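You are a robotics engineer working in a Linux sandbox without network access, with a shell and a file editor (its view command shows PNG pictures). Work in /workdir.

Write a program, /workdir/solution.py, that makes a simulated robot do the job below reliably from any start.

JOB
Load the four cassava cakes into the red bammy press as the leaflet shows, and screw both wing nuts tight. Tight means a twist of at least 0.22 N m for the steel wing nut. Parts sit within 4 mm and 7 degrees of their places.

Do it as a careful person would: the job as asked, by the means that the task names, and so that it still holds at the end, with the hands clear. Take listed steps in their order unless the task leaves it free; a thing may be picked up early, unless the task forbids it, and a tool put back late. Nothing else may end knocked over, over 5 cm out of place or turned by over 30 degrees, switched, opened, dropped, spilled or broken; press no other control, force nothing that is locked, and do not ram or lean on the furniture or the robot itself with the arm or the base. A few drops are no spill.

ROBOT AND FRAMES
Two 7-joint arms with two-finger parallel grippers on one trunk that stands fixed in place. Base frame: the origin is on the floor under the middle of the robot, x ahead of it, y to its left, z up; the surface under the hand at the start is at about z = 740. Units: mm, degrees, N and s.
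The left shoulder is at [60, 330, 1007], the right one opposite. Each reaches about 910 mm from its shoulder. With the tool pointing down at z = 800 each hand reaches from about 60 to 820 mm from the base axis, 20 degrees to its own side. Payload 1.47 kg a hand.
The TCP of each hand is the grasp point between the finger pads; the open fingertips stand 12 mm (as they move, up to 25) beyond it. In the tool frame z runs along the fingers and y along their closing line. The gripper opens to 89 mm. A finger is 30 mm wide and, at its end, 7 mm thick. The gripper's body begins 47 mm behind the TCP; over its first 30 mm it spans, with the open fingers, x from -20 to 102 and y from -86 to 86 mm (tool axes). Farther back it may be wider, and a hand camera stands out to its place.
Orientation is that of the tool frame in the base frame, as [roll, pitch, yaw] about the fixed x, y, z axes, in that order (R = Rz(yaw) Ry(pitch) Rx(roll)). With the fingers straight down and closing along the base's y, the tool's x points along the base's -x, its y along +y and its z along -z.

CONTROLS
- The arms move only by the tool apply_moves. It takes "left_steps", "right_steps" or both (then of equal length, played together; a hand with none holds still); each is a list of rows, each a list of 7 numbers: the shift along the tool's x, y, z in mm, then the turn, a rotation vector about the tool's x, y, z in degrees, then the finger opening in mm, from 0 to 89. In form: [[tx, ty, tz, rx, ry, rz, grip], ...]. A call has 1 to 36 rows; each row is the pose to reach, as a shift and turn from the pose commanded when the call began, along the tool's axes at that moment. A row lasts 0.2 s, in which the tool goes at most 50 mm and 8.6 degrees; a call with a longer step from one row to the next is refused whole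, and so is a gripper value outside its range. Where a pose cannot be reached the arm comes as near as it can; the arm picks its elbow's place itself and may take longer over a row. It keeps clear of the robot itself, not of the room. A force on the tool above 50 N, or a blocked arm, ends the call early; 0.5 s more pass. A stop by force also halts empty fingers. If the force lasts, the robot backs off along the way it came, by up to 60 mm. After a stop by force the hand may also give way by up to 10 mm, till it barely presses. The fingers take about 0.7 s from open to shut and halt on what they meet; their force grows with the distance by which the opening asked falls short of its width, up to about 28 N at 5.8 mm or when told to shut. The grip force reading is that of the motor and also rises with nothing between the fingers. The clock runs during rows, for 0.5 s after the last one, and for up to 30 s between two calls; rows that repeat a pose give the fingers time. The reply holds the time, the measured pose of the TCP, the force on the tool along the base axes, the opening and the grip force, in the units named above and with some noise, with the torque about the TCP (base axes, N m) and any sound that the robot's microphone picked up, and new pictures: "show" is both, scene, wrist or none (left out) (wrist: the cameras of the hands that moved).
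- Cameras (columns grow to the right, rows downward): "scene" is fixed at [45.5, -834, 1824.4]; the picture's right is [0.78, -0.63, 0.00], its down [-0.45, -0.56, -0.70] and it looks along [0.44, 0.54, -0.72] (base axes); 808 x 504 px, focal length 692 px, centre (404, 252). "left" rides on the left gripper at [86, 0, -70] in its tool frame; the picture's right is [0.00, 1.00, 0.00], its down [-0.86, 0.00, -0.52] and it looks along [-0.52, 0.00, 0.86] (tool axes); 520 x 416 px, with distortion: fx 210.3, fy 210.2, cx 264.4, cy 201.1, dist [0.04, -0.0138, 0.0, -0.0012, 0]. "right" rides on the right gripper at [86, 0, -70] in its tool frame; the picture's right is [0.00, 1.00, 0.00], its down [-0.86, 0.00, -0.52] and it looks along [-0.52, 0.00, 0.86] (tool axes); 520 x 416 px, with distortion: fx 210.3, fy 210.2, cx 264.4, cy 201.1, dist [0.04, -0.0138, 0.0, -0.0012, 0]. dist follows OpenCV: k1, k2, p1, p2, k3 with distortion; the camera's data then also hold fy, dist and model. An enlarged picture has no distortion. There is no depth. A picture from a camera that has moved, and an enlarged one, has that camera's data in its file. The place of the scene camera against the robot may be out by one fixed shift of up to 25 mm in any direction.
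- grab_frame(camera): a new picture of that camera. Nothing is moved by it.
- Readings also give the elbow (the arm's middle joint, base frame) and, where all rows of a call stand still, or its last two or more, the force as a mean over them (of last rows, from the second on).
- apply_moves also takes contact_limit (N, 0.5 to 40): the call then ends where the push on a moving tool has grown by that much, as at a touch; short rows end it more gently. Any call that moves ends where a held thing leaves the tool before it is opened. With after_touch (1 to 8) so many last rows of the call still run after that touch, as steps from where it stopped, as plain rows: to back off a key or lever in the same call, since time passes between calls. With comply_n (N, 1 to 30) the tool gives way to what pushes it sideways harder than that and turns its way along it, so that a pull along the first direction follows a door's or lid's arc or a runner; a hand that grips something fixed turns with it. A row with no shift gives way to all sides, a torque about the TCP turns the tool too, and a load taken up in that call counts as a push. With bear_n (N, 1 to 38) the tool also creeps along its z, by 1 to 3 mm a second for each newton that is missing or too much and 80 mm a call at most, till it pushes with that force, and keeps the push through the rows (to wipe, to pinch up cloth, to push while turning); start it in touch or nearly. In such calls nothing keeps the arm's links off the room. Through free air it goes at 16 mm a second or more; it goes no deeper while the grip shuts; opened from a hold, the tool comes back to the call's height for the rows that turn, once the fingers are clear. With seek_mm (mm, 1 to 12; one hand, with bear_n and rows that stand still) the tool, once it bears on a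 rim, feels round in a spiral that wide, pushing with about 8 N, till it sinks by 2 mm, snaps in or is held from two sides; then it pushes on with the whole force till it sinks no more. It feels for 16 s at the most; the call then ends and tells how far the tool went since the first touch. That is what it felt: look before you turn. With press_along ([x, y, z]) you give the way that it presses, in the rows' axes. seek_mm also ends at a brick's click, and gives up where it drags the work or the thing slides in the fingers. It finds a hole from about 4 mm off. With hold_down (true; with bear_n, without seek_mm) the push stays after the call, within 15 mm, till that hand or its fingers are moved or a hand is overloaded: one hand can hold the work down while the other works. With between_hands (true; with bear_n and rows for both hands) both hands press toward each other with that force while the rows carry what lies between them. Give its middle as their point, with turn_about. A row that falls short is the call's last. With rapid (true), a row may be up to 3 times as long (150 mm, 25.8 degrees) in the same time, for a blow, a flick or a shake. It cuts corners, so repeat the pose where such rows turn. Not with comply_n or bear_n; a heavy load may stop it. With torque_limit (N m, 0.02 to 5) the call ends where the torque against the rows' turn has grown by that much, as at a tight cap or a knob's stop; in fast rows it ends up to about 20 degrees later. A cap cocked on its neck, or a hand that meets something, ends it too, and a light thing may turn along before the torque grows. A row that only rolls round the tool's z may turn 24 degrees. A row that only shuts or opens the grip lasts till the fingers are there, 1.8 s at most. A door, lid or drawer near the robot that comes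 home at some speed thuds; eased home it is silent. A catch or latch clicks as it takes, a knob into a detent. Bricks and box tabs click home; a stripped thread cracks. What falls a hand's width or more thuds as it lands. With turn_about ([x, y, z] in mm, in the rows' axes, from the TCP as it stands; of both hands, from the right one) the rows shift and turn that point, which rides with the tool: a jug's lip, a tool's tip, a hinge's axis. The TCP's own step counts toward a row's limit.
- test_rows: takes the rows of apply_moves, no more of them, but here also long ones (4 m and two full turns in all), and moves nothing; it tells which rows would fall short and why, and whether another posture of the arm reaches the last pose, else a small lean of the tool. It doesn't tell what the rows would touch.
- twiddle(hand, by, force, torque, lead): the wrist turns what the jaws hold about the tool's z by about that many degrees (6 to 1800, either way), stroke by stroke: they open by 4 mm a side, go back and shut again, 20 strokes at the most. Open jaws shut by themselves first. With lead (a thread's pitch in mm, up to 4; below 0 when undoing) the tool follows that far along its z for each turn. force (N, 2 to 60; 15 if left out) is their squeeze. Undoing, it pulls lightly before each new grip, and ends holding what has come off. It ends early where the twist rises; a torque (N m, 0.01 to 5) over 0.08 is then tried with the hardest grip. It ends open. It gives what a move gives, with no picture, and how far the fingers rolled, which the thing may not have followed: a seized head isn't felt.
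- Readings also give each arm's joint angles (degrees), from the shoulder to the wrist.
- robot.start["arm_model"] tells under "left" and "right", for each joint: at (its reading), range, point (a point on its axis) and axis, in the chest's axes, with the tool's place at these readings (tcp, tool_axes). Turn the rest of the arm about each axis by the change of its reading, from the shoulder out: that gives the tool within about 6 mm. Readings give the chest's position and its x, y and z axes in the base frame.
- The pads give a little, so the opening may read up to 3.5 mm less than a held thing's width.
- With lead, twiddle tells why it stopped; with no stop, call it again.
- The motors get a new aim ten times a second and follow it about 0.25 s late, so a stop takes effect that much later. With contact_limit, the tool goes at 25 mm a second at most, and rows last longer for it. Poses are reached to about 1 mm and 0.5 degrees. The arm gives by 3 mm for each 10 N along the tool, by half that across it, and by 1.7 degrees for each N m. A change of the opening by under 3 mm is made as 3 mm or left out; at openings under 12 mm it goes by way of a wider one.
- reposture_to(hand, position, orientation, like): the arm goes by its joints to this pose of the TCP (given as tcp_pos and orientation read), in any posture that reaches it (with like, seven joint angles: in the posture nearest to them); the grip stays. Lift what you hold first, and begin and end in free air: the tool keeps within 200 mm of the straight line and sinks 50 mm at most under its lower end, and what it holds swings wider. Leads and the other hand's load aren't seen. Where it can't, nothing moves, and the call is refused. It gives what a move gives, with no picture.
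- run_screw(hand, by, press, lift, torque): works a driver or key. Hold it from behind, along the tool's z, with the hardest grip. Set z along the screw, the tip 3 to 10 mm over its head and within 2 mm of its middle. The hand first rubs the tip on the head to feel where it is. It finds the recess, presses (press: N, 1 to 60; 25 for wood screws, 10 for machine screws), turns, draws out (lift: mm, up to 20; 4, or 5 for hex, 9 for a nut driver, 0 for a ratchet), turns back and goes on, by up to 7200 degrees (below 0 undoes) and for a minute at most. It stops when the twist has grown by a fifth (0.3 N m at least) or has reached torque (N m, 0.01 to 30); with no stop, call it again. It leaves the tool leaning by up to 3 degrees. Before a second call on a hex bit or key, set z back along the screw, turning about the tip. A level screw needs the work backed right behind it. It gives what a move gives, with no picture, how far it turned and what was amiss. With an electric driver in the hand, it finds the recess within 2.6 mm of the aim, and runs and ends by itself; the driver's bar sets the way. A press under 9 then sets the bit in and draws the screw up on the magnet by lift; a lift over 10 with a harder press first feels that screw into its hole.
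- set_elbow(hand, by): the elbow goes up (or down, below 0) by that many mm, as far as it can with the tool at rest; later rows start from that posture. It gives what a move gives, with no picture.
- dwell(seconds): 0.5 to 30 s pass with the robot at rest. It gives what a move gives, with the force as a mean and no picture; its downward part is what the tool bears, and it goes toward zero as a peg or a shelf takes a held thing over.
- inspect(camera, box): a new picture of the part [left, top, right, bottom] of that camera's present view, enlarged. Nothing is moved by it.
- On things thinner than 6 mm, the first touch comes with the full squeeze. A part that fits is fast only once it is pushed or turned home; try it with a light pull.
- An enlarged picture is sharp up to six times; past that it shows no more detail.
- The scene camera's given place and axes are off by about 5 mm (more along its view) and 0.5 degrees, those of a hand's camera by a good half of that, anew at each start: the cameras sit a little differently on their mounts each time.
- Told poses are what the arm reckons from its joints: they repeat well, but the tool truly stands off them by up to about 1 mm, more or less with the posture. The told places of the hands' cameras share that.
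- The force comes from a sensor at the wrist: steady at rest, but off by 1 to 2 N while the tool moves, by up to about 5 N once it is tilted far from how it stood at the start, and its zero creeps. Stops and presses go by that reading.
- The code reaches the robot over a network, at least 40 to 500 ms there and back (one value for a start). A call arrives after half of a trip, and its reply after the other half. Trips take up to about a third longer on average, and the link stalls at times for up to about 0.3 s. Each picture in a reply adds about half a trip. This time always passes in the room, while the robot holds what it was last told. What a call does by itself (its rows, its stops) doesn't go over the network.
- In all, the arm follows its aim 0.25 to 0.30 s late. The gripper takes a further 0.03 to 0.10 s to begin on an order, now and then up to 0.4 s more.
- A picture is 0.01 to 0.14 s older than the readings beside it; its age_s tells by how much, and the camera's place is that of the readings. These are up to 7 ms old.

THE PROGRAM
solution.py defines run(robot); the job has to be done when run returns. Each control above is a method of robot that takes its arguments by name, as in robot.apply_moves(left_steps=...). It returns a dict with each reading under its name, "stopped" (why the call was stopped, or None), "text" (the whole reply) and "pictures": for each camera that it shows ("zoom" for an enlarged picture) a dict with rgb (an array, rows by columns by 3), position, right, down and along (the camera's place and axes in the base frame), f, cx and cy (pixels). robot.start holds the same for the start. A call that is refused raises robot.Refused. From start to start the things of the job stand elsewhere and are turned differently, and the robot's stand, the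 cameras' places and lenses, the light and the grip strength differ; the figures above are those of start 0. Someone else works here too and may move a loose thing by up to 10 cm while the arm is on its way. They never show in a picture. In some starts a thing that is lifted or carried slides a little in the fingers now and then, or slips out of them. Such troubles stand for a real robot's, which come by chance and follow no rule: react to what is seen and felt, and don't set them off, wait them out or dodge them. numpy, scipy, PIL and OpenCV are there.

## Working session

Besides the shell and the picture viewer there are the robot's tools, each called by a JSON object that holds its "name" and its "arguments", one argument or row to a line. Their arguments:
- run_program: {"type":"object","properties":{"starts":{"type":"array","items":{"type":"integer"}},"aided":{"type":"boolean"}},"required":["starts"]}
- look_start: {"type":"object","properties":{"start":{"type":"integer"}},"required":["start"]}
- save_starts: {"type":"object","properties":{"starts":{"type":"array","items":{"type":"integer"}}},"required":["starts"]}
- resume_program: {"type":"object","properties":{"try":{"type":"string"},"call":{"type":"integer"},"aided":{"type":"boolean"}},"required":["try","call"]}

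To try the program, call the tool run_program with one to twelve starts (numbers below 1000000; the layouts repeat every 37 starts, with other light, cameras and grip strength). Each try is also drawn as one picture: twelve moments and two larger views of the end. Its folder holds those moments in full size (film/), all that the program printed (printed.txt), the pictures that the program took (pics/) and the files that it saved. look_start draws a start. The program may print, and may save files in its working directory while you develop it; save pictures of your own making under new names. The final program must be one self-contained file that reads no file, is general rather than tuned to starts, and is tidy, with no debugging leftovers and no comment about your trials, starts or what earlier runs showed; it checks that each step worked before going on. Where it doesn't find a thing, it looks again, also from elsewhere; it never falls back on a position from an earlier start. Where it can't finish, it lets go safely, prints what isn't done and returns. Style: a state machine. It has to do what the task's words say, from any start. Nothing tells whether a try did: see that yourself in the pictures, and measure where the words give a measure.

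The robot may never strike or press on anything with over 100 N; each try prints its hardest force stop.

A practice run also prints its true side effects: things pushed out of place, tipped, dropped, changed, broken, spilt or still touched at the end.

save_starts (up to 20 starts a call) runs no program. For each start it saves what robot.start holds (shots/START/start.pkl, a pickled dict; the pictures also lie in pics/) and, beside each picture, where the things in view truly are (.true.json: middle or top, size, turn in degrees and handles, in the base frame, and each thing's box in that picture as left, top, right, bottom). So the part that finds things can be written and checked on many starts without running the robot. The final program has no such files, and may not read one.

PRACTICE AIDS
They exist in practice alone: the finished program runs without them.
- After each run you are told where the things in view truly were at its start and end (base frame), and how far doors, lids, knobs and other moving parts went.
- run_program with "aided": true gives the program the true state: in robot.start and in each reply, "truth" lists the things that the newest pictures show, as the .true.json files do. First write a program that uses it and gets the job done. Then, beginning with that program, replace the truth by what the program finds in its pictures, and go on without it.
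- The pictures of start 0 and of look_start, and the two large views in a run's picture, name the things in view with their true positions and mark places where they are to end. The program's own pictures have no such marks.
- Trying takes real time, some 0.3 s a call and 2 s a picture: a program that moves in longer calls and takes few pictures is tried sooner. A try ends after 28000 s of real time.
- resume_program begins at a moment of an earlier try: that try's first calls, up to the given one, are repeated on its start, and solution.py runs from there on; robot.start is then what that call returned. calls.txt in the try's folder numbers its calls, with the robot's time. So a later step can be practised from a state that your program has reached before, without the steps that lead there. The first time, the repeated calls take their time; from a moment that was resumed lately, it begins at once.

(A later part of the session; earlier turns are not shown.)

```bash
cd /workdir; cat src/g_job.py
```

```text
# ---------------------------------------------------------------- the job

# Places on the table over which the hands look, and the halves of the picture that they enlarge.
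SURVEY = {"left": ((470, 260), (770, 220)), "right": ((480, -130), (780, -170), (720, -540), (460, -520))}
SURVEY_TWISTS = ((18.0, 25.0), (310.0, 320.0), (50.0, 65.0), (160.0, 180.0, 200.0))
TILES = ((10, 15, 270, 223), (250, 15, 510, 223))
ANY_TWIST = np.arange(40.0, 321.0, 20.0)

# Heights of a cake's top over where it should be: the range of a flat one, and the least of one on the rim.
CAKE_FLAT, CAKE_ON_RIM, NUDGES = (-4.5, 2.5), 28.0, 3
# How far over its seat a part's foot may stop and still be in.
SEATING = {"ring": 3.0, "cake": 3.5, "plunger": 5.0, "bar": 4.0, "nut": 1.8}
# If it stops higher than this, the hand feels round for the hole.
FEELING = {**SEATING, "cake": np.inf, "nut": 0.6}
# A nut is turned by its hub; it may slip by the backlash before the pads meet its wings.
HUB, NUT_OPENING, BACKLASH = 18.0, 52.0, 24.0
BAR_TOP = FOOT["bar"] + 18
# The twist (N m) at which the nuts are left, and the most that is used to draw a high bar home or to slacken a nut.
TIGHT, TIGHTEST, LOOSENING = 0.5, 0.8, 1.1
# A nut that gets tight this far over its place shows that the bar hangs on the stud; it is eased down so often.
HANGING, EASINGS = 1.7, 3
# A part that shifts in the fingers more often than this is put down and taken anew.
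REPLANS = 2
# The job is given up after so many steps in which no part has gone in.
PATIENCE = 70


class Job:
    """The state machine: each state does one step and gives the name of the next."""

    def __init__(self, robot):
        self.robot, self.world, readings = robot, World(), dict(robot.start)
        self.hands = [Hand(robot, name, readings, self.world) for name in ("right", "left")]
        self.planner = Planner(self.world, self.hands)
        self.hand, self.move, self.held = self.hands[0], None, None
        self.focus, self.lost, self.wedged = None, None, None
        self.surveys, self.steps, self.misses, self.replans, self.nudges, self.easings = 0, 0, 0, 0, 0, 0
        self.run_down, self.tight, self.torque, self.reviewed = set(), set(), TIGHT, False

    def run(self, state="prepare"):
        while state:
            stage(self, state)  #dev
            self.steps += 1
            try:
                state = getattr(self, state)() if self.steps < PATIENCE + 20 * (self.held is not None) else None
            except (Trouble, self.robot.Refused, ValueError, LookupError) as trouble:
                print(f"Step '{state}' did not work out: {trouble}")
                note("TROUBLE", trouble)  #dev
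                self.misses += 1
                state = "recover" if state != "recover" else "choose" if self.held is None else "let_go"
        self.finish()

    def use(self, hand):
        """Gives this hand the table to itself."""
        for other in self.hands:
            if other is not hand:
                other.park()
        if hand.winding > 60:
            hand.park()
        self.hand = hand

    def seat(self, part):
        """Books a part as being in its place."""
        self.world.parts = [other for other in self.world.parts
                            if other.slot is not None or np.linalg.norm(other.middle - part.middle) > 15] + [part]
        self.steps, self.nudges, self.planner.spoilt = 0, 0, []

    def prepare(self):
        """Brings both arms from wherever they start into their usual posture."""
        for hand in self.hands:
            hand.park()
        return "survey"

    # Finding

    def survey(self):
        """Looks over the whole table, and measures the cameras on the press the first time."""
        views, twists = [], SURVEY_TWISTS[self.surveys % len(SURVEY_TWISTS)]
        self.steps += 12
        for hand in reversed(self.hands):
            self.use(hand)
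            for point in SURVEY[hand.name]:
                pose = hand.viewpoint(np.array([*point, TABLE]), 420, twists, 10)
                if pose:
                    hand.travel(pose, 89)
                    views += [(hand, hand.view(tile)) for tile in TILES]
        self.surveys += 1
        if not all(hand.calibrated for hand in self.hands):
            self.world.find_fixtures([view for _, view in views])
            if "press" not in self.world.fixtures:
                return "survey"
            self.world.find_bar([view for _, view in views])
            for hand in self.hands:
                if not hand.calibrated:
                    self.use(hand)
                    hand.calibrate(0.7 if any(other.calibrated for other in self.hands) else 8)
                    note("calibrated", hand.name, hand.calibrated, hand.correction, self.world.press.p)  #dev
        views = [view.correct(hand.correction) for hand, view in views]
        self.world.find_fixtures(views)
        self.world.find_bar(views)
        for view in views:
            self.world.observe(view)
        for view, kind in product(views, self.world.missing()):
            if kind != "bar":
                self.world.find_small_things(view, kind)
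        note("missing", self.world.missing(), " ".join(f"{p.kind[0]}{p.middle[:2].round().astype(int)}{round(p.pose.lean)}" for p in self.world.loose()))  #dev
        return "choose"

    def search(self):
        """Looks round the place where a part was lost, from up to three sides."""
        kind, twists = self.lost, ANY_TWIST
        for distance, radius in ((400, 330),) * 2 if kind == "bar" else ((230, 125), (330, 190), (230, 125)):
            options = [(hand, hand.viewpoint(self.focus, distance, twists))
                       for hand in sorted(self.hands, key=lambda hand: hand is not self.hand)]
            hand, pose = next((option for option in options if option[1]), (None, None))
            if hand is None:
                continue
            self.use(hand)
            hand.travel(pose, 89)
            twists = twists[np.abs(twists - hand.twist) > 50]
            view = hand.look(self.focus, radius)
            draw(view, SHAPES["press"], self.world.press)  #dev
            for slot in self.world.free_slots(kind) if kind == self.next_kind() else ():
                part = self.world.in_slot(view, kind, slot)
                if part:
                    self.seat(part)
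                elif kind == "cake" and self.world.filled(view, slot) and self.nudges < NUDGES:
                    self.wedged = slot
                    return "nudge"
            if kind == "bar":
                self.world.find_bar([view])
            self.world.observe(view)
            if kind != "bar":
                self.world.find_small_things(view, kind)
            note("missing", self.world.missing())  #dev
            if kind not in self.world.missing() or not len(twists):
                break
        return "choose"

    def next_kind(self):
        return next((kind for kind in COUNT if self.world.free_slots(kind)), None)

    def choose(self):
        kind = self.next_kind()
        if kind is None:
            return "screw"
        self.move = self.planner.plan(kind) if self.world.loose(kind) else None
        if self.move is None:
            return "survey"
        self.misses, self.replans = 0, 0
        note("move", self.move.part.kind, self.move.hand.name, self.move.slot, round(self.move.cost), self.move.part.middle, round(self.move.part.pose.lean), "tilt", round(180 - self.move.pick.lean), round(180 - self.move.place.lean))  #dev
        return "fetch"

    # Moving a part

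    def fetch(self):
        """Looks at the part from close by, and takes it."""
        move, hand, part = self.move, self.move.hand, self.move.part
        self.focus, self.lost = part.middle, part.kind
        if is_round(part.kind, part.pose):
            part.pose = Pose(part.pose.p, about_z(heading(move.pick.R[:, 1]) - 90))
        self.planner.spoilt.append(move.pick)
        self.use(hand)
        if part.kind == "bar" and move.slot is not None:
            self.sight_studs()
        hand.travel(move.pick.raised(HOVER), move.opening)
        before, part.sharpness = part.pose, 0.0
        view = hand.look(part.middle, 180 if part.kind == "bar" else 95)
        self.world.observe(view)
        draw(view, part.shape, part.pose)  #dev
        if part.last_view is not view:
            note("pick shift [0 0 0] False")  #dev
            self.world.parts = [other for other in self.world.parts if other is not part]
            return "search" if part.kind in self.world.missing() else "choose"
        change = turn_vector(part.pose.R @ before.R.T)
        pick = move.pick.turned(about_z(change[2]), self.focus).shifted(part.middle - self.focus)
        pick = pick.raised(np.clip(move.pick.p[2] - pick.p[2], -2, 2))
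        around, above = hand.gaps(pick.p[None], pick.R[None], move.opening, part)
        note("pick shift", pick.p - move.pick.p, change.round(), "gap", round(around.min(), 1))  #dev
        if around.min() < 0 or above.min() < -0.5 or flat_norm(change) > 12 or abs(change[2]) > 15:
            return "choose"
        hand.go_straight(pick.raised(42))
        hand.settle(pick.raised(42), 0.7)
        if hand.lower(pick, 6, 4) > 2:
            raise Trouble(f"the fingers met something on their way to the {part.kind}")
        if part.kind == "cake":
            hand.pinch(move.width)
        else:
            hand.set_opening(move.width - 9, rows=3)
        self.world.parts.remove(part)
        as_planned = hand.gripping and (part.kind == "cake" or -6 < hand.read("opening") - move.width < 3)
        if not as_planned and not (part.kind == "nut" and not part.upright and hand.snatch()):
            raise Trouble(f"the fingers missed the {part.kind}")
        across, self.move = hand.pose.R[:, 1], move._replace(pick=pick)
        self.held = hand.pose.inverse() @ part.pose.shifted(across * dot(hand.pose.p - pick.p, across))
        return "carry"

    def sight_studs(self):
        """Measures the studs from where the hand is going to hold the bar, which will hide them."""
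        hand, press, shifts = self.hand, self.world.press, []
        hand.travel(self.move.place.raised(50), 89)
        studs = sorted((press((x, 0, STUD_TOP - TABLE)) for x in STUDS), key=lambda stud: flat_distance(stud, hand.pose.p))
        for stud in studs:
            view = hand.look(stud - 25 * UP, 40)
            screens = self.world.screens(stud, but=[SHAPES["press"]])
            shape = SHAPES["stud from above" if angle_between(view.eye - stud, UP) < 12 else "stud"]
            fit = view.locate(shape, [Pose(stud)], 7, (3, 3, 0.01, 0.01, 0.01, 0.01), screens)
            note("stud", round(fit.quality, 2), fit.count, fit.pose.p - stud)  #dev
            draw(view, shape, fit.pose, screens)  #dev
            if fit.quality < 0.5:
                break
            shifts.append(fit.pose.p - stud)
        if shifts:
            along = studs[1] - studs[0]
            angle = wrap(heading(along + shifts[-1] - shifts[0]) - heading(along))
            self.world.fixtures["press"] = press.turned(about_z(angle), studs[0]).shifted(shifts[0] * (1, 1, 0))

    def carry(self):
        """Takes the part over its goal; under the bar it leaves what room it can for an end that sags."""
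        hand, move, part = self.hand, self.move, self.move.part
        foot = (move.place @ self.held).p[2]
        goal = move.place.raised(50 if move.slot is None else RIM[part.kind] + 26 - foot)
        rooms = (60, 45, 30, 15) if part.kind == "bar" and not self.misses else ()
        room = next((room for room in rooms if hand.slack(goal.raised(room).p, goal.R) > 0), 0)
        load = self.held(skin(part.shape.solids, 12))
        hand.travel(goal.raised(room), load=np.vstack([load, load - room * UP @ goal.R]))
        return "set_down" if move.slot is None else "set_in"

    def fit_held(self):
        """A picture of the held part, and the fit of its outline."""
        hand, kind = self.hand, self.move.part.kind
        tool, shape = hand.pose, SHAPES["squeezed cake" if kind == "cake" else kind]
        expected, freedom = tool @ self.held, (3, 0.7, 3, 1.5, 6, 0.1 if kind == "cake" else 2)
        if kind == "bar":
            view = hand.look(expected((np.sign(expected.local(tool.p)[0]) * 125, 0, 0)), 80)
        else:
            view = hand.look(expected(shape.middle) - 14 * UP, 56)
        fit = view.fit(shape, expected, freedom, frame=tool.R, reaches=FAR[1:])
        if fit.quality < 0.8:
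            rolls = (-20, -10, 0, 10, 20) if kind == "nut" else (0,)
            poses = [(expected @ Pose(np.zeros(3), about_z(roll))).turned(turn(pitch * tool.R[:, 1]), tool.p).raised(-drop)
                     for roll, pitch, drop in product(rolls, range(-24, 25, 6), np.arange(-3, 13, 1.5))]
            fit = max(fit, view.locate(shape, poses, 3, freedom, frame=tool.R), key=lambda fit: fit.quality)
        if kind == "bar":
            # Its long edges do not tell how far it has slid along; the holes do.
            slid = [fit.pose @ Pose([x, 0, 0]) for x in range(-14, 15)]
            holes = view.locate(SHAPES["bar holes"], slid, 0, (1, 0.3, 0.01, 0.01, 0.01, 0.01), frame=fit.pose.R)
            fit = view.fit(shape, holes.pose, freedom, frame=tool.R, reaches=(0.7, 0.7)) if holes.quality > 0.4 else fit
        note("held", round(fit.quality, 2), fit.count, tool.local(fit.pose.p) - self.held.p, "lean", round(fit.pose.lean, 1))  #dev
        draw(view, shape, fit.pose)  #dev
        return view, fit

    def holding(self):
        """Whether a part is in the fingers; a cake is held so lightly that only a picture may tell."""
        return self.held is not None and (
            self.hand.gripping or self.move.part.kind == "cake" and self.fit_held()[1].quality > 0.7)

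    def measure_held(self):
        """Finds how the part sits in the fingers; gives the picture (None if unclear) and whether it has shifted."""
        kind, before = self.move.part.kind, self.hand.pose @ self.held
        if not self.holding():
            raise Trouble(f"the {kind} has left the fingers")
        view, fit = self.fit_held()
        if fit.quality < (FAIR_FIT if looks_like(view, kind, fit.pose) else 0.7):
            return None, False
        self.held = self.hand.pose.inverse() @ fit.pose
        return view, angle_between(fit.pose.axis, before.axis) > 6

    def measure_seat(self, view):
        """Where the held part is to sit, as this picture shows its seat, its stud or its ring (None: no ring)."""
        kind, slot = self.move.part.kind, self.move.slot
        screens = [(SHAPES[kind], self.hand.pose @ self.held)]
        if kind in ("cake", "plunger") and not self.world.sight_ring(view, slot, screens):
            return None
        seat = self.world.slot_pose(kind, slot)
        if kind not in ("ring", "nut"):
            return seat
        shape, start = SHAPES["seat" if kind == "ring" else "stud"], Pose([*seat.p[:2], RIM[kind]])
        screens += [(part.shape, part.pose) for part in self.world.parts if part.slot is not None]
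        fit = view.locate(shape, [start], 5, (3, 3, 0.8, 0.01, 0.01, 0.01), screens)
        note("target", round(fit.quality, 2), fit.count, fit.pose.p - start.p)  #dev
        draw(view, shape, fit.pose, screens, True)  #dev
        return seat.shifted(fit.pose.p - start.p) if fit.quality > FAIR_FIT else seat

    def change_goal(self, to_slot):
        self.replans += 1
        self.move = self.planner.replan(self.move, self.held, to_slot and self.replans <= REPLANS)
        note("new goal", self.move.slot, self.move.place.p, round(180 - self.move.place.lean))  #dev
        return "carry"

    def set_in(self):
        """Lines the part up with its place by one picture of both, and lowers it gently."""
        hand, move, kind = self.hand, self.move, self.move.part.kind
        view, shifted = self.measure_held()
        if shifted or view is None:
            return self.change_goal(shifted)
        seat = self.measure_seat(view)
        if seat is None:
            self.world.parts = [part for part in self.world.parts if (part.kind, part.slot) != ("ring", move.slot)]
            return self.change_goal(False)
        held = stood_up(hand.pose @ self.held)
        yaw = wrap(2 * (heading(seat.R[:, 0]) - heading(held.R[:, 0]))) / 2 if kind == "bar" else 0.0
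        place = Pose(seat.p, about_z(yaw) @ held.R) @ self.held.inverse()
        entry = place.raised(RIM[kind] + 3 - FOOT[kind])
        hand.go_straight(entry, 6)
        hand.settle(entry)
        lift = max(0.0, FINGER_FLOOR[kind] - lowest_finger(place, move.width))
        force, step = (2.5, 0.7) if kind == "cake" else (4, 0.7 if kind == "nut" else 1.5)
        hand.lower(place.raised(lift or -2), force, step)
        note("lowered: off", hand.pose.p - place.raised(lift).p, "lift", round(lift, 1))  #dev
        if hand.pose.p[2] - place.p[2] - lift > FEELING[kind]:
            hand.seek(4)
            note("sought: off", hand.pose.p - place.raised(lift).p)  #dev
        if kind == "bar" and hand.pose.p[2] - place.p[2] < 2 * SEATING[kind]:
            hand.wiggle()
            hand.lower(hand.pose.raised(place.p[2] - 2 - hand.pose.p[2]), force, step)
            note("wiggled: off", hand.pose.p - place.p)  #dev
        if hand.pose.p[2] - place.p[2] - lift > SEATING[kind]:
            raise Trouble(f"the {kind} does not go in")
        return "release"

    def set_down(self):
        """Puts the part on the table, to be taken again in a better way."""
        hand, move, part = self.hand, self.move, self.move.part
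        view, shifted = self.measure_held()
        if shifted or view is None:
            return self.change_goal(False) if shifted and self.replans <= 2 * REPLANS else "let_go"
        held = move.place @ self.held
        floor = self.world.floor(held.p)
        height = min(held(part.shape.corners)[:, 2].min(), lowest_finger(move.place, move.width) - 1.5) - floor
        hand.go_straight(move.place.raised(7 - height), 12)
        hand.lower(move.place.raised(-0.5 - height), 3, 1.0)
        held = hand.pose @ self.held
        pose = part.shape.resting(stood_up(held).R if held.lean < 42 else held.R, held(part.shape.middle), floor)
        self.world.parts.append(Part(part.kind, pose))
        return "release"

    def let_go(self):
        """Lowers a part that it cannot see, or can take nowhere, onto whatever is under it."""
        hand = self.hand
        self.move = self.move._replace(slot=None)
        hand.lower(hand.pose.raised(TABLE + 2 - lowest_finger(hand.pose, self.move.width)), 3, 3)
        return "release"

    def release(self):
        """Opens in two steps for a cake, and widely round a nut that sits loosely on its stud."""
        hand, move = self.hand, self.move
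        self.focus = (hand.pose @ self.held)(move.part.shape.middle)
        for gap in {"cake": (2, 8), "nut": (8 if move.slot is None else 30,)}.get(move.part.kind, (8,)):
            hand.set_opening(move.width + gap)
        self.held, start = None, hand.pose
        hand.go(straight(start, start.raised(12), 4) + straight(start.raised(12), start.raised(60), 16))
        return "check"

    def check(self):
        """Looks whether the part has stayed where it was let go."""
        kind, slot = self.move.part.kind, self.move.slot
        if slot is None:
            self.world.observe(self.hand.look(self.focus, 95))
            return "search" if kind in self.world.missing() else "choose"
        seat = self.world.slot_pose(kind, slot)
        view = self.hand.look(seat(SHAPES[kind].middle), 200 if kind == "bar" else 50)
        part = self.world.in_slot(view, kind, slot)
        if part:
            self.seat(part)
            return "choose"
        if kind == "cake" and self.world.filled(view, slot):
            self.wedged = slot
            return "nudge"
        return "search"

    def nudge(self):
        """Feels with the shut fingers how high a cake lies in its ring, and rubs a wedged one flat."""
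        seat = self.world.slot_pose("cake", self.wedged)
        flat = FOOT["plunger"] + fingertip(0)
        hand, over = self.planner.upright_stance(Pose([*seat.p[:2], flat + 42], tool_axes(0.0, 0.0)), ALL_ROUND, 20)
        self.focus, self.lost = seat.p, "cake"
        self.nudges += 1
        self.use(hand)
        hand.travel(over, 0)
        hand.settle(over)
        for force in (3.0, 3.5, 4.0, 4.0, None):
            hand.lower(over.raised(-49), 2, 0.7)
            height = hand.pose.p[2] - flat
            note("nudged: height", round(height, 1))  #dev
            if not force or not CAKE_FLAT[1] < height < CAKE_ON_RIM:
                break
            hand.rub(Pose([*over.p[:2], hand.pose.p[2]], over.R), force)
            hand.go_straight(Pose([*over.p[:2], hand.pose.p[2] + 5], over.R), 3)
        hand.go_straight(over.raised(15), 12)
        hand.set_opening(70)
        if CAKE_FLAT[0] < height <= CAKE_FLAT[1]:
            self.seat(Part("cake", seat, slot=self.wedged))
            return "choose"
        return None if self.nudges >= NUDGES and CAKE_FLAT[1] < height < CAKE_ON_RIM else "search"

    def recover(self):
        """Draws back; tries again with a part that is still in the fingers, or else looks for it."""
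        hand = self.hand
        if self.holding():
            hand.follow(straight(hand.pose, hand.pose.raised(np.clip(940 - hand.pose.p[2], 1, 32)), 6))
            if self.misses > 4:
                return "let_go"
            return self.change_goal(False) if self.misses >= 2 else "carry"
        if self.held is not None:
            self.focus, self.held = (hand.pose @ self.held).p * (1, 1, 0) + PLATE_TOP * UP, None
        if hand.asked < 80:
            hand.set_opening(max(hand.asked, hand.read("opening")) + 12)
        hand.follow(straight(hand.pose, hand.pose.raised(np.clip(940 - hand.pose.p[2], 10, HOVER)), 10))
        return "search" if self.lost in self.world.missing() else "choose"

    # Screwing

    def measure_nut(self, slot):
        """Finds how a nut is turned and how far down its stud it has come."""
        nut = self.world.seated("nut")[slot]
        view = self.hand.look(nut.middle, 40)
        poses = [Pose(nut.pose.p, about_z(angle)).raised(rise) for angle in range(0, 180, 4) for rise in (-4, -2, 0, 2, 4)]
        fit = view.locate(nut.shape, poses, 5, (1.5, 1.5, 3, 2, 2, 20))
        note("nut", slot, round(fit.quality, 2), fit.count, fit.pose.p, round(heading(fit.pose.R[:, 0])), "lean", round(fit.pose.lean, 1))  #dev
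        draw(view, nut.shape, fit.pose)  #dev
        if fit.quality < FAIR_FIT:
            self.world.parts.remove(nut)
            self.focus, self.lost = nut.middle, "nut"
            raise Trouble("the nut is not on its stud")
        nut.pose = stood_up(fit.pose)
        return nut.pose.p[2]

    def over_nut(self, nut):
        """The hand, and its pose, whose pads close on the nut's hub with the wings between them."""
        tool = Pose(nut.pose.p + (5 + fingertip(HUB)) * UP, tool_axes(heading(nut.pose.R[:, 0]), 0.0))
        return self.planner.upright_stance(tool, np.array([0.0, 180.0]), NUT_OPENING, nut)

    def turn_nut(self, slot, height, step, torque, way=1):
        """Screws a nut down (way 1) or up (-1) to this height by half turns; gives the angle if it gets tight before."""
        nut = self.world.seated("nut")[slot]
        hand, tool = self.over_nut(nut)
        self.use(hand)
        hand.travel(tool.raised(45), NUT_OPENING)
        wanted = way * (self.measure_nut(slot) - height) / THREAD_PITCH * 360
        tool = min((Pose(nut.pose.p + (5 + fingertip(HUB)) * UP, tool_axes(heading(nut.pose.R[:, 0]) + half, 0.0))
                    for half in (0, 180)), key=lambda pose: pose.gap(hand.pose)[1])
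        hand.go_straight(tool.raised(24), 10)
        hand.settle(tool.raised(24), 0.7)
        if hand.lower(tool, 5, 3) > 2:
            raise Trouble("the fingers met something on their way to the nut")
        turned, tight = 0.0, False
        while not tight and turned < wanted - 10:
            if turned:
                hand.roll(-180 * way, 22.5, torque)
                hand.settle(Pose(tool.p - way * THREAD_PITCH * turned / 360 * UP, hand.pose.R), 0.9)
            hand.set_opening(HUB - 9)
            if not -4 < hand.read("opening") - HUB < 8:
                raise Trouble("the fingers missed the nut")
            before = hand.twist
            tight = hand.roll(way * np.clip(100 + way * hand.side * (before - 180), 15, wanted - turned + 5), step, torque)
            turned += abs(hand.twist - before) + 0.1
            hand.set_opening(NUT_OPENING)
        note("turned", round(turned), "of", round(wanted), tight)  #dev
        nut.pose = nut.pose.raised(-way * THREAD_PITCH * turned / 360)
        hand.go_straight(hand.pose.raised(45), 10)
        self.measure_nut(slot)
        return turned if tight else None

    def screw(self):
        """Runs both nuts down until they are nearly on the bar, so that it stays level."""
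        for slot in sorted(set(self.world.seated("nut")) - self.run_down, reverse=self.hand.side > 0):
            self.turn_nut(slot, BAR_TOP + 2.5, 22.5, 0.7 * TIGHT)
            self.run_down.add(slot)
        return "tighten"

    def nut_heights(self):
        return {slot: nut.pose.p[2] for slot, nut in self.world.seated("nut").items()}

    def tighten(self):
        """Tightens the nuts evenly and in turn, until neither gives any more and the bar is home."""
        heights = self.nut_heights()
        slot = max(set(heights) - self.tight, key=heights.get)
        even = np.clip(min(heights.values()) - 0.7, BAR_TOP - 4, BAR_TOP + 0.2)
        self.steps += 1
        turned = self.turn_nut(slot, BAR_TOP - 4 if self.tight else even, 5, self.torque)
        if turned is None:
            self.tight = set()
            return "tighten"
        heights = self.nut_heights()
        if heights[slot] > BAR_TOP + HANGING and self.easings < EASINGS:
            self.tight, self.easings = set(), self.easings + 1
            return "ease"
        self.tight = {slot} | (self.tight if turned < BACKLASH + 25 else set())
        if len(self.tight) < len(heights):
            return "tighten"
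        if max(heights.values()) > BAR_TOP + 0.7 and self.torque < TIGHTEST:
            self.tight, self.torque = set(), TIGHTEST
            return "tighten"
        self.tight = {slot for slot, height in heights.items() if height < BAR_TOP + HANGING}
        return "review"

    def ease(self):
        """Slackens both nuts, and sways the end of the bar that hangs on its stud until it drops."""
        heights, press = self.nut_heights(), self.world.press
        for slot in sorted(heights, key=heights.get):
            self.turn_nut(slot, max(heights[slot] + 0.5, BAR_TOP + 2.5), 5, LOOSENING, way=-1)
        height, _, width = HOLD["bar"]
        point = press((np.sign(STUDS[max(heights, key=heights.get)]) * 66, 0, FOOT["bar"] + height + 2 - TABLE))
        tool = grip_pose(point, heading(press.R[:, 0]), 0, FOOT["bar"] + 4, width)
        hand, tool = self.planner.upright_stance(tool, np.array([0.0, 180.0]), width + 14, self.world.seated("bar")[0])
        self.use(hand)
        hand.travel(tool.raised(50), width + 14)
        if hand.lower(tool, 5, 3) < 2:
            hand.set_opening(width - 9, rows=3)
            hand.wiggle()
            hand.set_opening(width + 14)
        hand.go_straight(tool.raised(50), 12)
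        return "tighten"

    def review(self):
        """Draws back to where the hand's camera sees the whole press, and checks the bar."""
        hand, middle = self.hands[0], self.world.slot_pose("bar", 0).p
        self.use(hand)
        hand.travel(hand.viewpoint(middle, 350, np.arange(230.0, 311, 20)) or hand.parking, 89)
        self.reviewed = self.world.in_slot(hand.look(middle, 200), "bar", 0) is not None
        return None

    def finish(self):
        """Tells what is not done, and in that case takes the hands out of the way."""
        undone = [f"{kind} {slot + 1} is not in its place" for kind in COUNT for slot in self.world.free_slots(kind)]
        undone += [f"nut {slot + 1} is not down and tight" for slot in range(COUNT["nut"]) if slot not in self.tight]
        if not undone:
            print("The press is loaded and both nuts are tight" + ("." if self.reviewed else "; the last look was unclear."))
            return
        print("Not done: " + "; ".join(undone) + ".")
        for hand in self.hands:
            try:
                if hand is self.hand and self.held is not None:
                    self.let_go()
                hand.set_opening(max(hand.asked, hand.read("opening") + 10))
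                hand.park()
            except (Trouble, self.robot.Refused) as trouble:
                print(f"The {hand.name} arm stays where it is: {trouble}")


def run(robot):
    Job(robot).run()
```

```bash
cd /workdir; cat src/f_plan.py src/c_view.py
```

```text
# ---------------------------------------------------------------- planning

# Of an upright part: the height of the grip on it, the least height of the fingertips, its width.
HOLD = {"ring": (24, 10, 51), "cake": (17, 9, 42), "plunger": (31, 17, 22), "bar": (11, 2, 34), "nut": (16.5, 4, 39.5)}
# How low the fingertips may go when a part is set in.
FINGER_FLOOR = {"ring": 769.0, "cake": 798.0, "plunger": 798.0, "bar": 823.0, "nut": 842.0}
TILTS = (0, 5, -5, 10, -10, 20, -20, 30, -30, 38, -38, 45, -45)
ALL_ROUND = np.arange(0.0, 360.0, 10.0)
HOVER = 70.0
# Grips on a lying nut: the closing line's angle to the wings, and its cost.
NUT_HOLDS = [(0, 0), (90, 60)] + [(side * angle, cost) for side in (1, -1)
                                  for angle, cost in ((17, 30), (33, 25), (48, 90), (62, 110), (76, 110))]
LAST_RESORT = 300

# How the tool may lean when it puts a part down: forward or back, and to the side.
LEANINGS = np.array(list(product(np.arange(-58.0, 48, 5), (0, 8, -8, 16, -16, 24, -24))))
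LEANING_AXES = turn(LEANINGS[:, 1:] * (1, 0, 0)) @ tool_axes(0.0, LEANINGS[:, 0])

Hold = namedtuple("Hold", "cost point across width lowest steepest shifts tilt_cost", defaults=[(0, 8, -8), 0.5])
Grip = namedtuple("Grip", "cost tool width")
Goal = namedtuple("Goal", "cost pose turns slot")
Move = namedtuple("Move", "cost hand part width opening pick place slot")


def grip_pose(point, yaw, tilt, lowest, width):
    """The tool pose whose pads close on the point with their lowest corner at this height."""
    R = tool_axes(yaw, float(tilt))
    sine, cosine, height = abs(R[2, 0]), -R[2, 2], point[2] - lowest
    behind = max(min(5, 0.65 * height, height / (sine + cosine)), (height - PAD_HALF * sine) / cosine)
    aside = PAD_HALF - (height - behind * cosine) / sine if tilt else 0.0
    return Pose(point + (behind - fingertip(width)) * R[:, 2] + aside * np.sign(R[2, 0]) * R[:, 0], R)


def lowest_finger(tool, width):
    return tool([(x * PAD_HALF, y * (width / 2 + 9), fingertip(width)) for x in (1, -1) for y in (1, -1)])[:, 2].min()


def is_round(kind, pose):
    """Whether the part looks the same from all sides."""
    return kind not in ("nut", "bar") and pose.lean < 12


def holds(kind, pose):
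    """Where the fingers can close on a part that lies at this pose."""
    if pose.lean < 25:
        height, lowest, width = HOLD[kind]
        if kind == "bar":
            return [Hold(x / 4, (side * x, 0, height), (0, -side, 0), width, lowest, 40, (0,))
                    for x in (30, 50, 70) for side in (1, -1)]
        across = (1, 0, 0) if kind == "nut" or is_round(kind, pose) else np.cross(UP, pose.R[2])
        found = [Hold(0, (0, 0, height), across, width, lowest, 45)]
        if kind == "nut":
            found += [Hold(20 + abs(angle), (0, 0, 8), toward(90.0 + angle), 18, 2, 30) for angle in (0, 15, -15)]
        return found
    if kind != "nut":
        height, lowest, width = {"ring": (18, 12, 51), "cake": (11, 9, 42), "plunger": (33, 2, 22)}[kind]
        return [Hold(0, (0, 0, height), np.cross(UP, pose.R[2]), width, lowest, 45)]
    return nut_holds(pose)


def roll_of(pose):
    """To which side a lying nut has rolled onto a wing; 0 if its wings are level."""
    return int(np.sign(pose.R[2, 0]) * (abs(pose.R[2, 0]) > 0.19))


def nut_holds(pose):
    """Where the fingers can close on a nut that lies on its side, by their angle to its wings."""
    found, corners = [], SHAPES["nut"].corners * (1, 0, 1)
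    foot, rolled = pose(SHAPES["nut"].corners)[:, 2].min(), roll_of(pose)
    for angle, cost in NUT_HOLDS:
        # A wing tip that lies on the table gives a finger no hold; the slanted edge under it does.
        cost += LAST_RESORT * (rolled != 0 and angle not in (-33 * rolled, 90))
        across = turn([0, angle, 0])[:, 0]
        span = corners @ across
        ends = np.array([corners[np.abs(span - end) < 0.3].mean(0) for end in (span.min(), span.max())])
        heights = pose(ends)[:, 2] - foot
        low = heights.min() < 7
        point = ends.mean(0) - pose.R[2] * (heights.mean() - max(4.2, heights.min()))
        found.append(Hold(cost, point, across, np.ptp(span), 0.2 if low else 1.5, 45,
                          (0, 5, -5) if abs(angle) < 45 else (0,), 2.5 if low else 0.9))
    return found


def grips(kind, pose):
    """Ways to hold a part, the cheapest first."""
    found, foot = [], pose(SHAPES[kind].corners)[:, 2].min()
    ways = (-90,) if kind == "bar" or is_round(kind, pose) else (-90, 90)
    for hold, way, tilt in product(holds(kind, pose), ways, TILTS):
        if abs(tilt) <= hold.steepest:
            yaw, cost = heading(pose.R @ hold.across) + way, hold.tilt_cost * abs(tilt)
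            tool = grip_pose(pose(hold.point), yaw, tilt, foot + hold.lowest, hold.width)
            for shift in hold.shifts if abs(tilt) <= 10 else (0,):
                found.append(Grip(hold.cost + cost + 0.3 * shift ** 2,
                                  pose.inverse() @ tool.shifted(shift * toward(yaw)), hold.width))
    return sorted((grip for grip in found if kind != "bar" or sees_hole(pose @ grip.tool, pose)), key=lambda grip: grip.cost)


def sees_hole(tool, bar):
    """Whether the hand's camera sees the bar out to beyond its nearer hole."""
    end = bar((np.sign(bar.local(tool.p)[0]) * (STUDS[1] + 14), 0, 18))
    there = (tool @ Pose(CAMERA_PLACE, CAMERA_AXES)).local(end)
    return there[2] > 0 and there[1] / there[2] * CAMERA_FOCAL + CAMERA_CENTRE[1] > 15


class Planner:
    """Chooses the hand, the grip and the goal for the next part."""

    def __init__(self, world, hands):
        self.world, self.hands = world, hands
        self.spoilt, self.known = [], {}

    def stances(self, hand, tool, pivot, turns, opening, without=None):
        """The tool pose turned round a pivot: what each turn costs (inf if it cannot be), and the poses."""
        key = (hand.name, np.r_[tool.p, pivot, 100 * tool.R.ravel(), len(turns), opening].round().tobytes())
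            positions, axes = pivot + about_z(turns) @ (tool.p - pivot), about_z(turns) @ tool.R
            above = np.maximum(positions + 50 * UP, np.minimum(positions + 105 * UP, positions * (1, 1, 0) + 925 * UP))
            slack = np.minimum(hand.slack(positions, axes), hand.slack(above, axes))
            costs = np.where(slack > 0, 0.4 * np.maximum(0, 25 - slack), np.inf)
            reached = np.flatnonzero(slack > 0)
            if len(reached):
                around, above = hand.gaps(positions[reached], axes[reached], opening, without)
                costs[reached] += np.sqrt((np.maximum(0, 8 - around) ** 2).sum(1))
                costs[reached[(around.min(1) < 1.2) | (above.min(1) < 0.5)]] = np.inf
            for pose in self.spoilt:
                costs += 40 * ((flat_norm(positions - pose.p) < 25) & (angle_between(axes[..., 0], pose.R[:, 0]) < 28))
            self.known[key] = costs, positions, axes

    def best_move(self, part, pose, goals):
        """The cheapest move of a part that lies at this pose to one of goals(grip)."""
        best = None
        turns = ALL_ROUND if is_round(part.kind, pose) else np.zeros(1)
        key = np.r_[pose.p, pose.R.ravel()].tobytes()
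            self.known[key] = grips(part.kind, pose)
        for grip in self.known[key]:
            if best and grip.cost + 15 > best.cost:
                break
            targets = goals(grip)
            for hand in self.hands if targets else ():
                for gap, cost in ((7, 0), (4, 15)):
                    picks = self.stances(hand, pose @ grip.tool, pose.p, turns, grip.width + 2 * gap, part)
                    if np.isfinite(picks[0]).any():
                        break
                else:
                    continue
                twists = hand.twist_of(*picks[1:])
                starts = grip.cost + cost + picks[0] + 0.02 * np.abs(twists - hand.twist)
                for goal in targets:
                    places = self.stances(hand, goal.pose @ grip.tool, goal.pose.p, goal.turns, grip.width + 8, part)
                    totals = (starts[:, None] + goal.cost + places[0]
                              + 0.05 * np.abs(twists[:, None] - hand.twist_of(*places[1:])))
                    i, j = np.unravel_index(totals.argmin(), totals.shape)
                    if totals[i, j] < (best.cost if best else np.inf):
                        best = Move(totals[i, j], hand, part, grip.width, grip.width + 2 * gap,
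                                    Pose(picks[1][i], picks[2][i]), Pose(places[1][j], places[2][j]), goal.slot)
        return best

    def slot_goal(self, kind, slot, grip):
        pose = self.world.slot_pose(kind, slot)
        lift = max(0.0, FINGER_FLOOR[kind] - lowest_finger(pose @ grip.tool, grip.width))
        steep = angle_between(grip.tool.axis, -UP) > 31 and kind != "bar"
        return Goal(np.inf if steep else 0, pose.raised(lift), np.array([0.0, 180.0]) if kind == "bar" else ALL_ROUND, slot)

    def table_goal(self, part, R, spot, grip, turns=ALL_ROUND, cost=0.0):
        pose = part.shape.resting(R, spot, self.world.floor(spot))
        lift = max(0.0, self.world.floor(spot) + 1.5 - lowest_finger(pose @ grip.tool, grip.width))
        return Goal(cost + 3 * lift, pose.raised(lift), turns, None)

    def spots(self, part, near):
        """Open places on the table, the best first."""
        grid = disc(480, 30) + self.world.press.p + 12 * UP
        grid = grid[self.world.on_table(grid, 70) & (grid[:, 0] > 340) & (grid[:, 0] < self.world.press.p[0] + 120)]
        room = self.world.distance(grid, 110, part)
        reach = np.min([flat_norm(grid - hand.shoulder) for hand in self.hands], axis=0)
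        costs = (0.4 * (110 - room) + 0.03 * (flat_norm(grid - near) + flat_norm(grid - self.world.press.p))
                 + 0.1 * np.maximum(0, np.abs(reach - 500) - 80))
        chosen = []
        for index in np.argsort(costs):
            if room[index] > part.shape.size + 12 and all(flat_distance(grid[index], s) > 70 for _, s in chosen):
                chosen.append((costs[index], grid[index]))
        return chosen[:20]

    def standing_goals(self, part, grip, spots):
        """Ways to put a part down so nearly upright that it settles on its foot."""
        axes = LEANING_AXES @ grip.tool.R.T
        rests = angle_between(axes[..., 2], UP)
        costs = 0.8 * rests + 2 * np.maximum(0, rests - 28) + 0.5 * np.abs(LEANINGS[:, 1])
        return [self.table_goal(part, axes[index], spot, grip, cost=cost + costs[index])
                for index in costs.argsort()[:4] if rests[index] < 37 for cost, spot in spots]

    def onward(self, part, pose, spots):
        """The move that sets an upright part in, or that stands a fallen one up."""
        def goals(grip):
            if pose.lean < 25:
                return [self.slot_goal(part.kind, slot, grip) for slot in self.world.free_slots(part.kind)]
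            return self.standing_goals(part, grip, spots)

        return self.best_move(part, pose, goals)

    def replan(self, move, held, to_slot):
        """A new goal for a part that has shifted in the fingers or would not go in; at worst, where it was taken."""
        self.known = {}
        hand, part, grip = move.hand, move.part, Grip(0, held.inverse(), move.width)
        pose = hand.pose @ held
        spots = self.spots(part, pose.p)[:6]
        choices = ([self.slot_goal(part.kind, move.slot, grip)] if to_slot else [],
                   self.standing_goals(part, grip, spots),
                   [self.table_goal(part, pose.R, spot, grip, cost=cost) for cost, spot in spots],
                   [self.table_goal(part, part.pose.R, part.middle, grip, np.zeros(1))])
        for goals in choices:
            moves = []
            for goal in goals:
                costs, positions, axes = self.stances(hand, goal.pose @ grip.tool, goal.pose.p, goal.turns, move.width + 8)
                costs = costs + goal.cost + 0.1 * np.abs(hand.twist_of(positions, axes) - hand.twist)
                best = costs.argmin()
                moves.append(move._replace(cost=costs[best], place=Pose(positions[best], axes[best]), slot=goal.slot))
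            if any(np.isfinite(option.cost) for option in moves):
                return min(moves, key=lambda option: option.cost)
        return move._replace(place=move.pick, slot=None)

    def upright_stance(self, tool, turns, opening, without=None):
        """The hand that best takes this tool pose, turned round its own axis, and the turned pose."""
        self.known, options = {}, []
        for hand in self.hands:
            costs, positions, axes = self.stances(hand, tool, tool.p, turns, opening, without)
            costs = (costs + 0.1 * np.abs(hand.twist_of(positions, axes) - 180 - 30 * hand.side)
                     + 0.02 * flat_distance(tool.p, hand.pose.p))
            options.append((costs.min(), hand, Pose(positions[costs.argmin()], axes[costs.argmin()])))
        cost, hand, pose = min(options, key=lambda option: option[0])
        if not np.isfinite(cost):
            raise Trouble("neither hand can stand upright there")
        return hand, pose

    def detour(self, part):
        """A move to another place on the table from which the part can go on."""
        fallback, attitudes = None, [part.pose.R]
        if part.kind == "nut" and not part.upright and not roll_of(part.pose):
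            # On its hub alone a nut rolls away; tipped onto both wings it lies still.
            attitudes.insert(0, turn([np.copysign(FALLEN["nut"][-1][0], part.pose.R[2, 1]), 0, 0]))
        spots = [spot for _, spot in self.spots(part, part.middle)
                 if not part.upright or flat_distance(spot, part.middle) > 40]
        for attitude, spot in product(attitudes, spots[:20 if part.upright else 4]):
            moves = []
            for angle in [0.0] if part.upright else np.arange(0.0, 360.0, 30.0):
                R, turns = about_z(angle) @ attitude, ALL_ROUND if part.upright else np.zeros(1)
                move = self.best_move(part, part.pose, lambda grip: [self.table_goal(part, R, spot, grip, turns)])
                lying = move and part.shape.resting(move.place.R @ move.pick.R.T @ part.pose.R, spot)
                after = move and self.onward(part, lying, [(0, spot)])
                fallback = fallback or move
                if after:
                    moves.append(move._replace(cost=move.cost + 0.3 * after.cost))
            if moves:
                return min(moves, key=lambda move: move.cost)
        return fallback

    def roundabout(self, part):
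        """A move over the table for a part that cannot go straight into the press."""
        move = None if part.upright else self.onward(part, part.pose, self.spots(part, part.middle)[:5])
        if move and move.cost < LAST_RESORT:
            return move
        return min(filter(None, (move, self.detour(part))), key=lambda move: move.cost, default=None)

    def before_bar(self, bar):
        """A move that brings out a nut which is much harder to get at once the bar is on its studs."""
        for nut in self.world.loose("nut"):
            lying, bar.pose, self.known = bar.pose, self.world.slot_pose("bar", 0), {}
            later = self.onward(nut, nut.pose, self.spots(nut, nut.middle)[:5]) or self.detour(nut)
            bar.pose, self.known = lying, {}
            now = self.roundabout(nut)
            if now and (later is None or now.cost < later.cost - 50):
                return now
        return None

    def plan(self, kind):
        """The next move that brings a part of this kind nearer to its place; what has fallen on the press comes first."""
        self.known = {}
        parts = self.world.loose(kind)
        for stray in self.world.loose():
            if self.world.on_press(stray.middle):
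                move = stray.kind == kind and self.direct([stray]) or self.roundabout(stray)
                if move:
                    return move
        move = kind == "bar" and self.before_bar(parts[0]) or self.direct(parts)
        for way, part in product((self.roundabout, self.make_room), parts):
            move = move or way(part)
        return move

    def direct(self, parts):
        """The cheapest move straight into the press, of those that share the slots out best."""
        kind = parts[0].kind
        moves = [[self.best_move(part, part.pose, lambda grip: [self.slot_goal(kind, slot, grip)])
                  if part.upright and slot in self.world.open_slots(part) else None
                  for slot in self.world.free_slots(kind)] for part in parts]
        costs = np.array([[move.cost if move else 500 for move in row] for row in moves])
        chosen = [moves[i][j] for i, j in zip(*linear_sum_assignment(costs)) if moves[i][j]]
        return min(chosen, key=lambda move: move.cost + 0.02 * flat_distance(move.pick.p, move.hand.pose.p), default=None)

    def make_room(self, part):
        """A move that takes a neighbour away from a part that no grip fits."""
        def gap(other):
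            return part.shape.distance(part.pose.local(other.middle[None]), 999)[0] - other.shape.size

        for other in sorted((other for other in self.world.loose() if other is not part), key=gap)[:4]:
            if other.kind != "bar" and gap(other) < 60:
                far = [spot for _, spot in self.spots(other, other.middle)
                       if flat_distance(spot, part.middle) > part.shape.size + 120]
                move = self.best_move(other, other.pose, lambda grip: [
                    self.table_goal(other, other.pose.R, spot, grip) for spot in far[:5]])
                if move:
                    return move
        return None




# ---------------------------------------------------------------- pictures

Fit = namedtuple("Fit", "pose quality count")

# How far a fit may move a thing: along x, y, z (mm) and about them (degrees).
SLIDING = (20, 20, 0.01, 0.01, 0.01, 0.01)
ON_THE_FLAT = (20, 20, 0.01, 0.01, 0.01, 20)
FREELY = (20, 20, 20, 20, 20, 20)
# How far off (mm) the rounds of a fit look for edges.
NEAR, FAR = (1.6, 1.0, 0.7), (4.0, 2.5, 1.6, 1.0, 0.7)


class View:
    """An enlarged hand camera picture: a pinhole camera with its image."""

    def __init__(self, picture, correction=np.zeros(6), screens=()):
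        self.picture, self.rgb, self.screens = picture, picture["rgb"], list(screens)
        left, _, right = np.linalg.svd(np.array([picture[k] for k in ("right", "down", "along")]).T)
        self.told = Pose(picture["position"], left @ right)
        self.focal = float(picture["f"])
        self.centre = np.array([picture["cx"], picture["cy"]]) - 0.5
        self.limits = np.array(self.rgb.shape[1::-1])
        self.correct(correction)
        self._fields = {}

    def correct(self, correction):
        self.camera = self.told @ Pose(correction[:3], turn(correction[3:]))
        self.eye = self.camera.p
        return self

    def project(self, points):
        q = self.camera.local(points)
        return q[..., :2] / np.maximum(q[..., 2:], 1.0) * self.focal + self.centre

    def lift(self, pixels, z):
        """Where the rays through these pixels meet the level z."""
        x = (np.asarray(pixels, float) - self.centre) / self.focal
        rays = np.concatenate([x, np.ones(x.shape[:-1] + (1,))], -1) @ self.camera.R.T
        return self.eye + rays * ((z - self.eye[2]) / np.minimum(rays[..., 2:], -1e-3))

    def contains(self, pixels, margin=2):
        return ((pixels >= margin) & (pixels < self.limits - 1 - margin)).all(-1)

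    def scale(self, point):
        """Pixels per mm at this point."""
        return self.focal / max(self.camera.local(point)[2], 30.0)

    def sample(self, image, pixels):
        pixels = np.clip(pixels, -9999, 9999).astype(np.float32)
        return cv2.remap(image, pixels[..., 0], pixels[..., 1], cv2.INTER_LINEAR)

    def cover(self, solids, pose, grow=0.0):
        """Mask of the pixels that these solids cover."""
        mask = np.zeros(self.rgb.shape[:2], np.uint8)
        for _, corners in solids:
            points = pose(corners)
            points = points[self.camera.local(points)[:, 2] > 10]
            if len(points) > 2:
                hull = cv2.convexHull(np.clip(self.project(points), -9999, 9999).round().astype(np.int32))
                cv2.fillConvexPoly(mask, hull, 1)
                cv2.polylines(mask, [hull], True, 1, min(200, 1 + int(2 * grow * self.scale(points.mean(0)))))
        return mask > 0

    def field(self, name):
        """Smoothed, white-balanced and edge images, made when first asked for."""
        if not self._fields:
            soft = cv2.GaussianBlur(self.rgb.astype(np.float32), (0, 0), 1.0)
            tone = np.sqrt(soft + 8) * 20
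            gx, gy = (cv2.Sobel(tone, cv2.CV_32F, *d, ksize=3, scale=1 / 8) for d in ((1, 0), (0, 1)))
            power = (gx * gx + gy * gy).sum(2)
            floor = max(1.5, 2.2 * float(np.sqrt(np.percentile(power, 40))))
            double = np.dstack([(gx * gx - gy * gy).sum(2), 2 * (gx * gy).sum(2)])
            colours = soft[::4, ::4].reshape(-1, 3) + 4
            saturation = np.ptp(colours, axis=1) / colours.max(1)
            grey = np.median(colours[saturation <= max(0.3, np.percentile(saturation, 5))], axis=0)
            self._fields = {"soft": soft, "colour": (soft + 4) / grey, "tone": tone, "floor": floor,
                            "edge": np.sqrt(power), "grain": double / (power + (1.5 * floor) ** 2)[..., None]}
        return self._fields[name]

    def trace(self, points, tangents):
        """Pixels and image normals of edge points."""
        pixels = self.project(points)
        along = unit(self.project(points + 0.05 * tangents) - pixels)
        return pixels, np.c_[along[:, 1], -along[:, 0]]

    def find_edges(self, pixels, normals, reach):
        """Offset to the best edge along each normal, and whether there is one."""
        steps = np.arange(-reach - 1, reach + 1.01, 0.5)
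        lines = pixels[:, None] + steps[None, :, None] * normals[:, None]
        aside = 2 * (normals[:, None, ::-1] * (1, -1))
        left, middle, right = (self.sample(self.field("tone"), lines + k * aside) for k in (-1, 0, 1))
        tone = (left + middle + right) / 3
        slope = np.linalg.norm(tone[:, 2:] - tone[:, :-2], axis=2)
        crossing = np.linalg.norm(right - left, axis=2)[:, 2:-2] / 4
        before, here, after = slope[:, :-2], slope[:, 1:-1], slope[:, 2:]
        steps, floor = steps[2:-2], 0.65 * self.field("floor")
        peaks = (here >= before) & (here >= after) & (here > floor) & (crossing < 0.55 * here)
        merit = peaks * np.minimum(here, 8 * floor) * np.exp(-(steps / reach) ** 2)
        rows, best = np.arange(len(pixels)), merit.argmax(1)
        a, b, c = before[rows, best], here[rows, best], after[rows, best]
        return steps[best] + np.clip(0.25 * (a - c) / (a - 2 * b + c - 1e-6), -0.25, 0.25), merit[rows, best] > 0

    def visible(self, shape, pose, screens=()):
        points, tangents = shape.outline(pose, self.eye, self.screens + list(screens))
        inside = self.contains(self.project(pose(points)), 4)
        return points[inside], tangents[inside]

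    def search(self, shape, poses, radius, screens, keep):
        """Slides each pose over a level disc and gives the best matches of the outline."""
        middle = poses[0](shape.middle)
        step = max(1.0, 1.3 / self.scale(middle), radius / 22)
        grain = cv2.GaussianBlur(self.field("grain"), (0, 0), 0.45 * step * self.scale(middle))
        shifts, matches = disc(radius, step), []
        for pose in poses:
            points, tangents = self.visible(shape, pose, screens)
            if len(points) < 12:
                continue
            thin = slice(None, None, 1 + len(points) // 130)
            points, tangents = pose(points[thin]), tangents[thin] @ pose.R.T
            want = doubled(self.trace(points, tangents)[1]).astype(np.float32)
            x, y, z = ((shifts @ self.camera.R).T[..., None].astype(np.float32)
                       + self.camera.local(points).T[:, None].astype(np.float32))
            columns, rows = (value / z * self.focal + float(centre) for value, centre in zip((x, y), self.centre))
            scores = cv2.remap(grain, columns, rows, cv2.INTER_LINEAR).reshape(len(shifts), -1) @ want.ravel() / len(want)
            matches.append((scores.max(), pose.shifted(shifts[scores.argmax()])))
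        return [pose for _, pose in sorted(matches, key=lambda m: -m[0])[:keep]]

    def fit(self, shape, start, freedom=ON_THE_FLAT, screens=(), frame=np.eye(3), reaches=NEAR):
        """Draws the outline onto the picture's edges; freedom counts along the frame's axes."""
        middle, freedom = start(shape.middle), np.array(freedom, float)
        scale = self.scale(middle)

        def moved(x):
            R = turn(frame @ (x[3:] * freedom[3:]))
            return Pose(middle + frame @ (x[:3] * freedom[:3]) + R @ (start.p - middle), R @ start.R)

        x = np.zeros(6)
        for reach in (*reaches, None):
            pose = moved(x)
            points, tangents = self.visible(shape, pose, screens)
            if len(points) < 12:
                return Fit(pose, 0.0, 0)
            pixels, normals = self.trace(pose(points), tangents @ pose.R.T)
            offsets, good = self.find_edges(pixels, normals, max(2.0, round((reach or 0.7) * scale)))
            if reach is None or good.sum() < 8:
                return Fit(pose, float(np.mean(good & (np.abs(offsets) < max(0.9, 0.4 * scale)))), len(points))
            edges = pixels + offsets[:, None] * normals
            noise = max(0.5, 0.2 * scale)
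            for _ in range(4):
                def misses(y):
                    return ((self.project(moved(y)(points[good])) - edges[good]) * normals[good]).sum(1) / noise
                miss = misses(x)
                slopes = np.array([(misses(x + 1e-3 * e) - miss) / 1e-3 for e in np.eye(6)]).T
                weights = 0.25 / (1 + miss ** 2)
                x = x - np.linalg.solve(slopes.T @ (slopes * weights[:, None]) + np.eye(6),
                                        slopes.T @ (miss * weights) + x)

    def locate(self, shape, poses, radius, freedom=ON_THE_FLAT, screens=(), frame=np.eye(3)):
        """The best fit that starts from one of these poses, each slid by up to the radius."""
        keep, schedules = (8, (NEAR, FAR)) if freedom is FREELY else (3, (NEAR,))
        starts = self.search(shape, poses, radius, screens, keep) + (poses if len(poses) == 1 else [])
        fits = [self.fit(shape, pose, freedom, screens, frame, reaches) for pose, reaches in product(starts, schedules)]
        return max(fits, key=lambda f: f.quality, default=Fit(poses[0], 0.0, 0))


def doubled(normals):
    """Directions as double angles, so that an edge matches whichever side is the brighter."""
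    return np.c_[normals[:, 0] ** 2 - normals[:, 1] ** 2, 2 * normals[:, 0] * normals[:, 1]]
```

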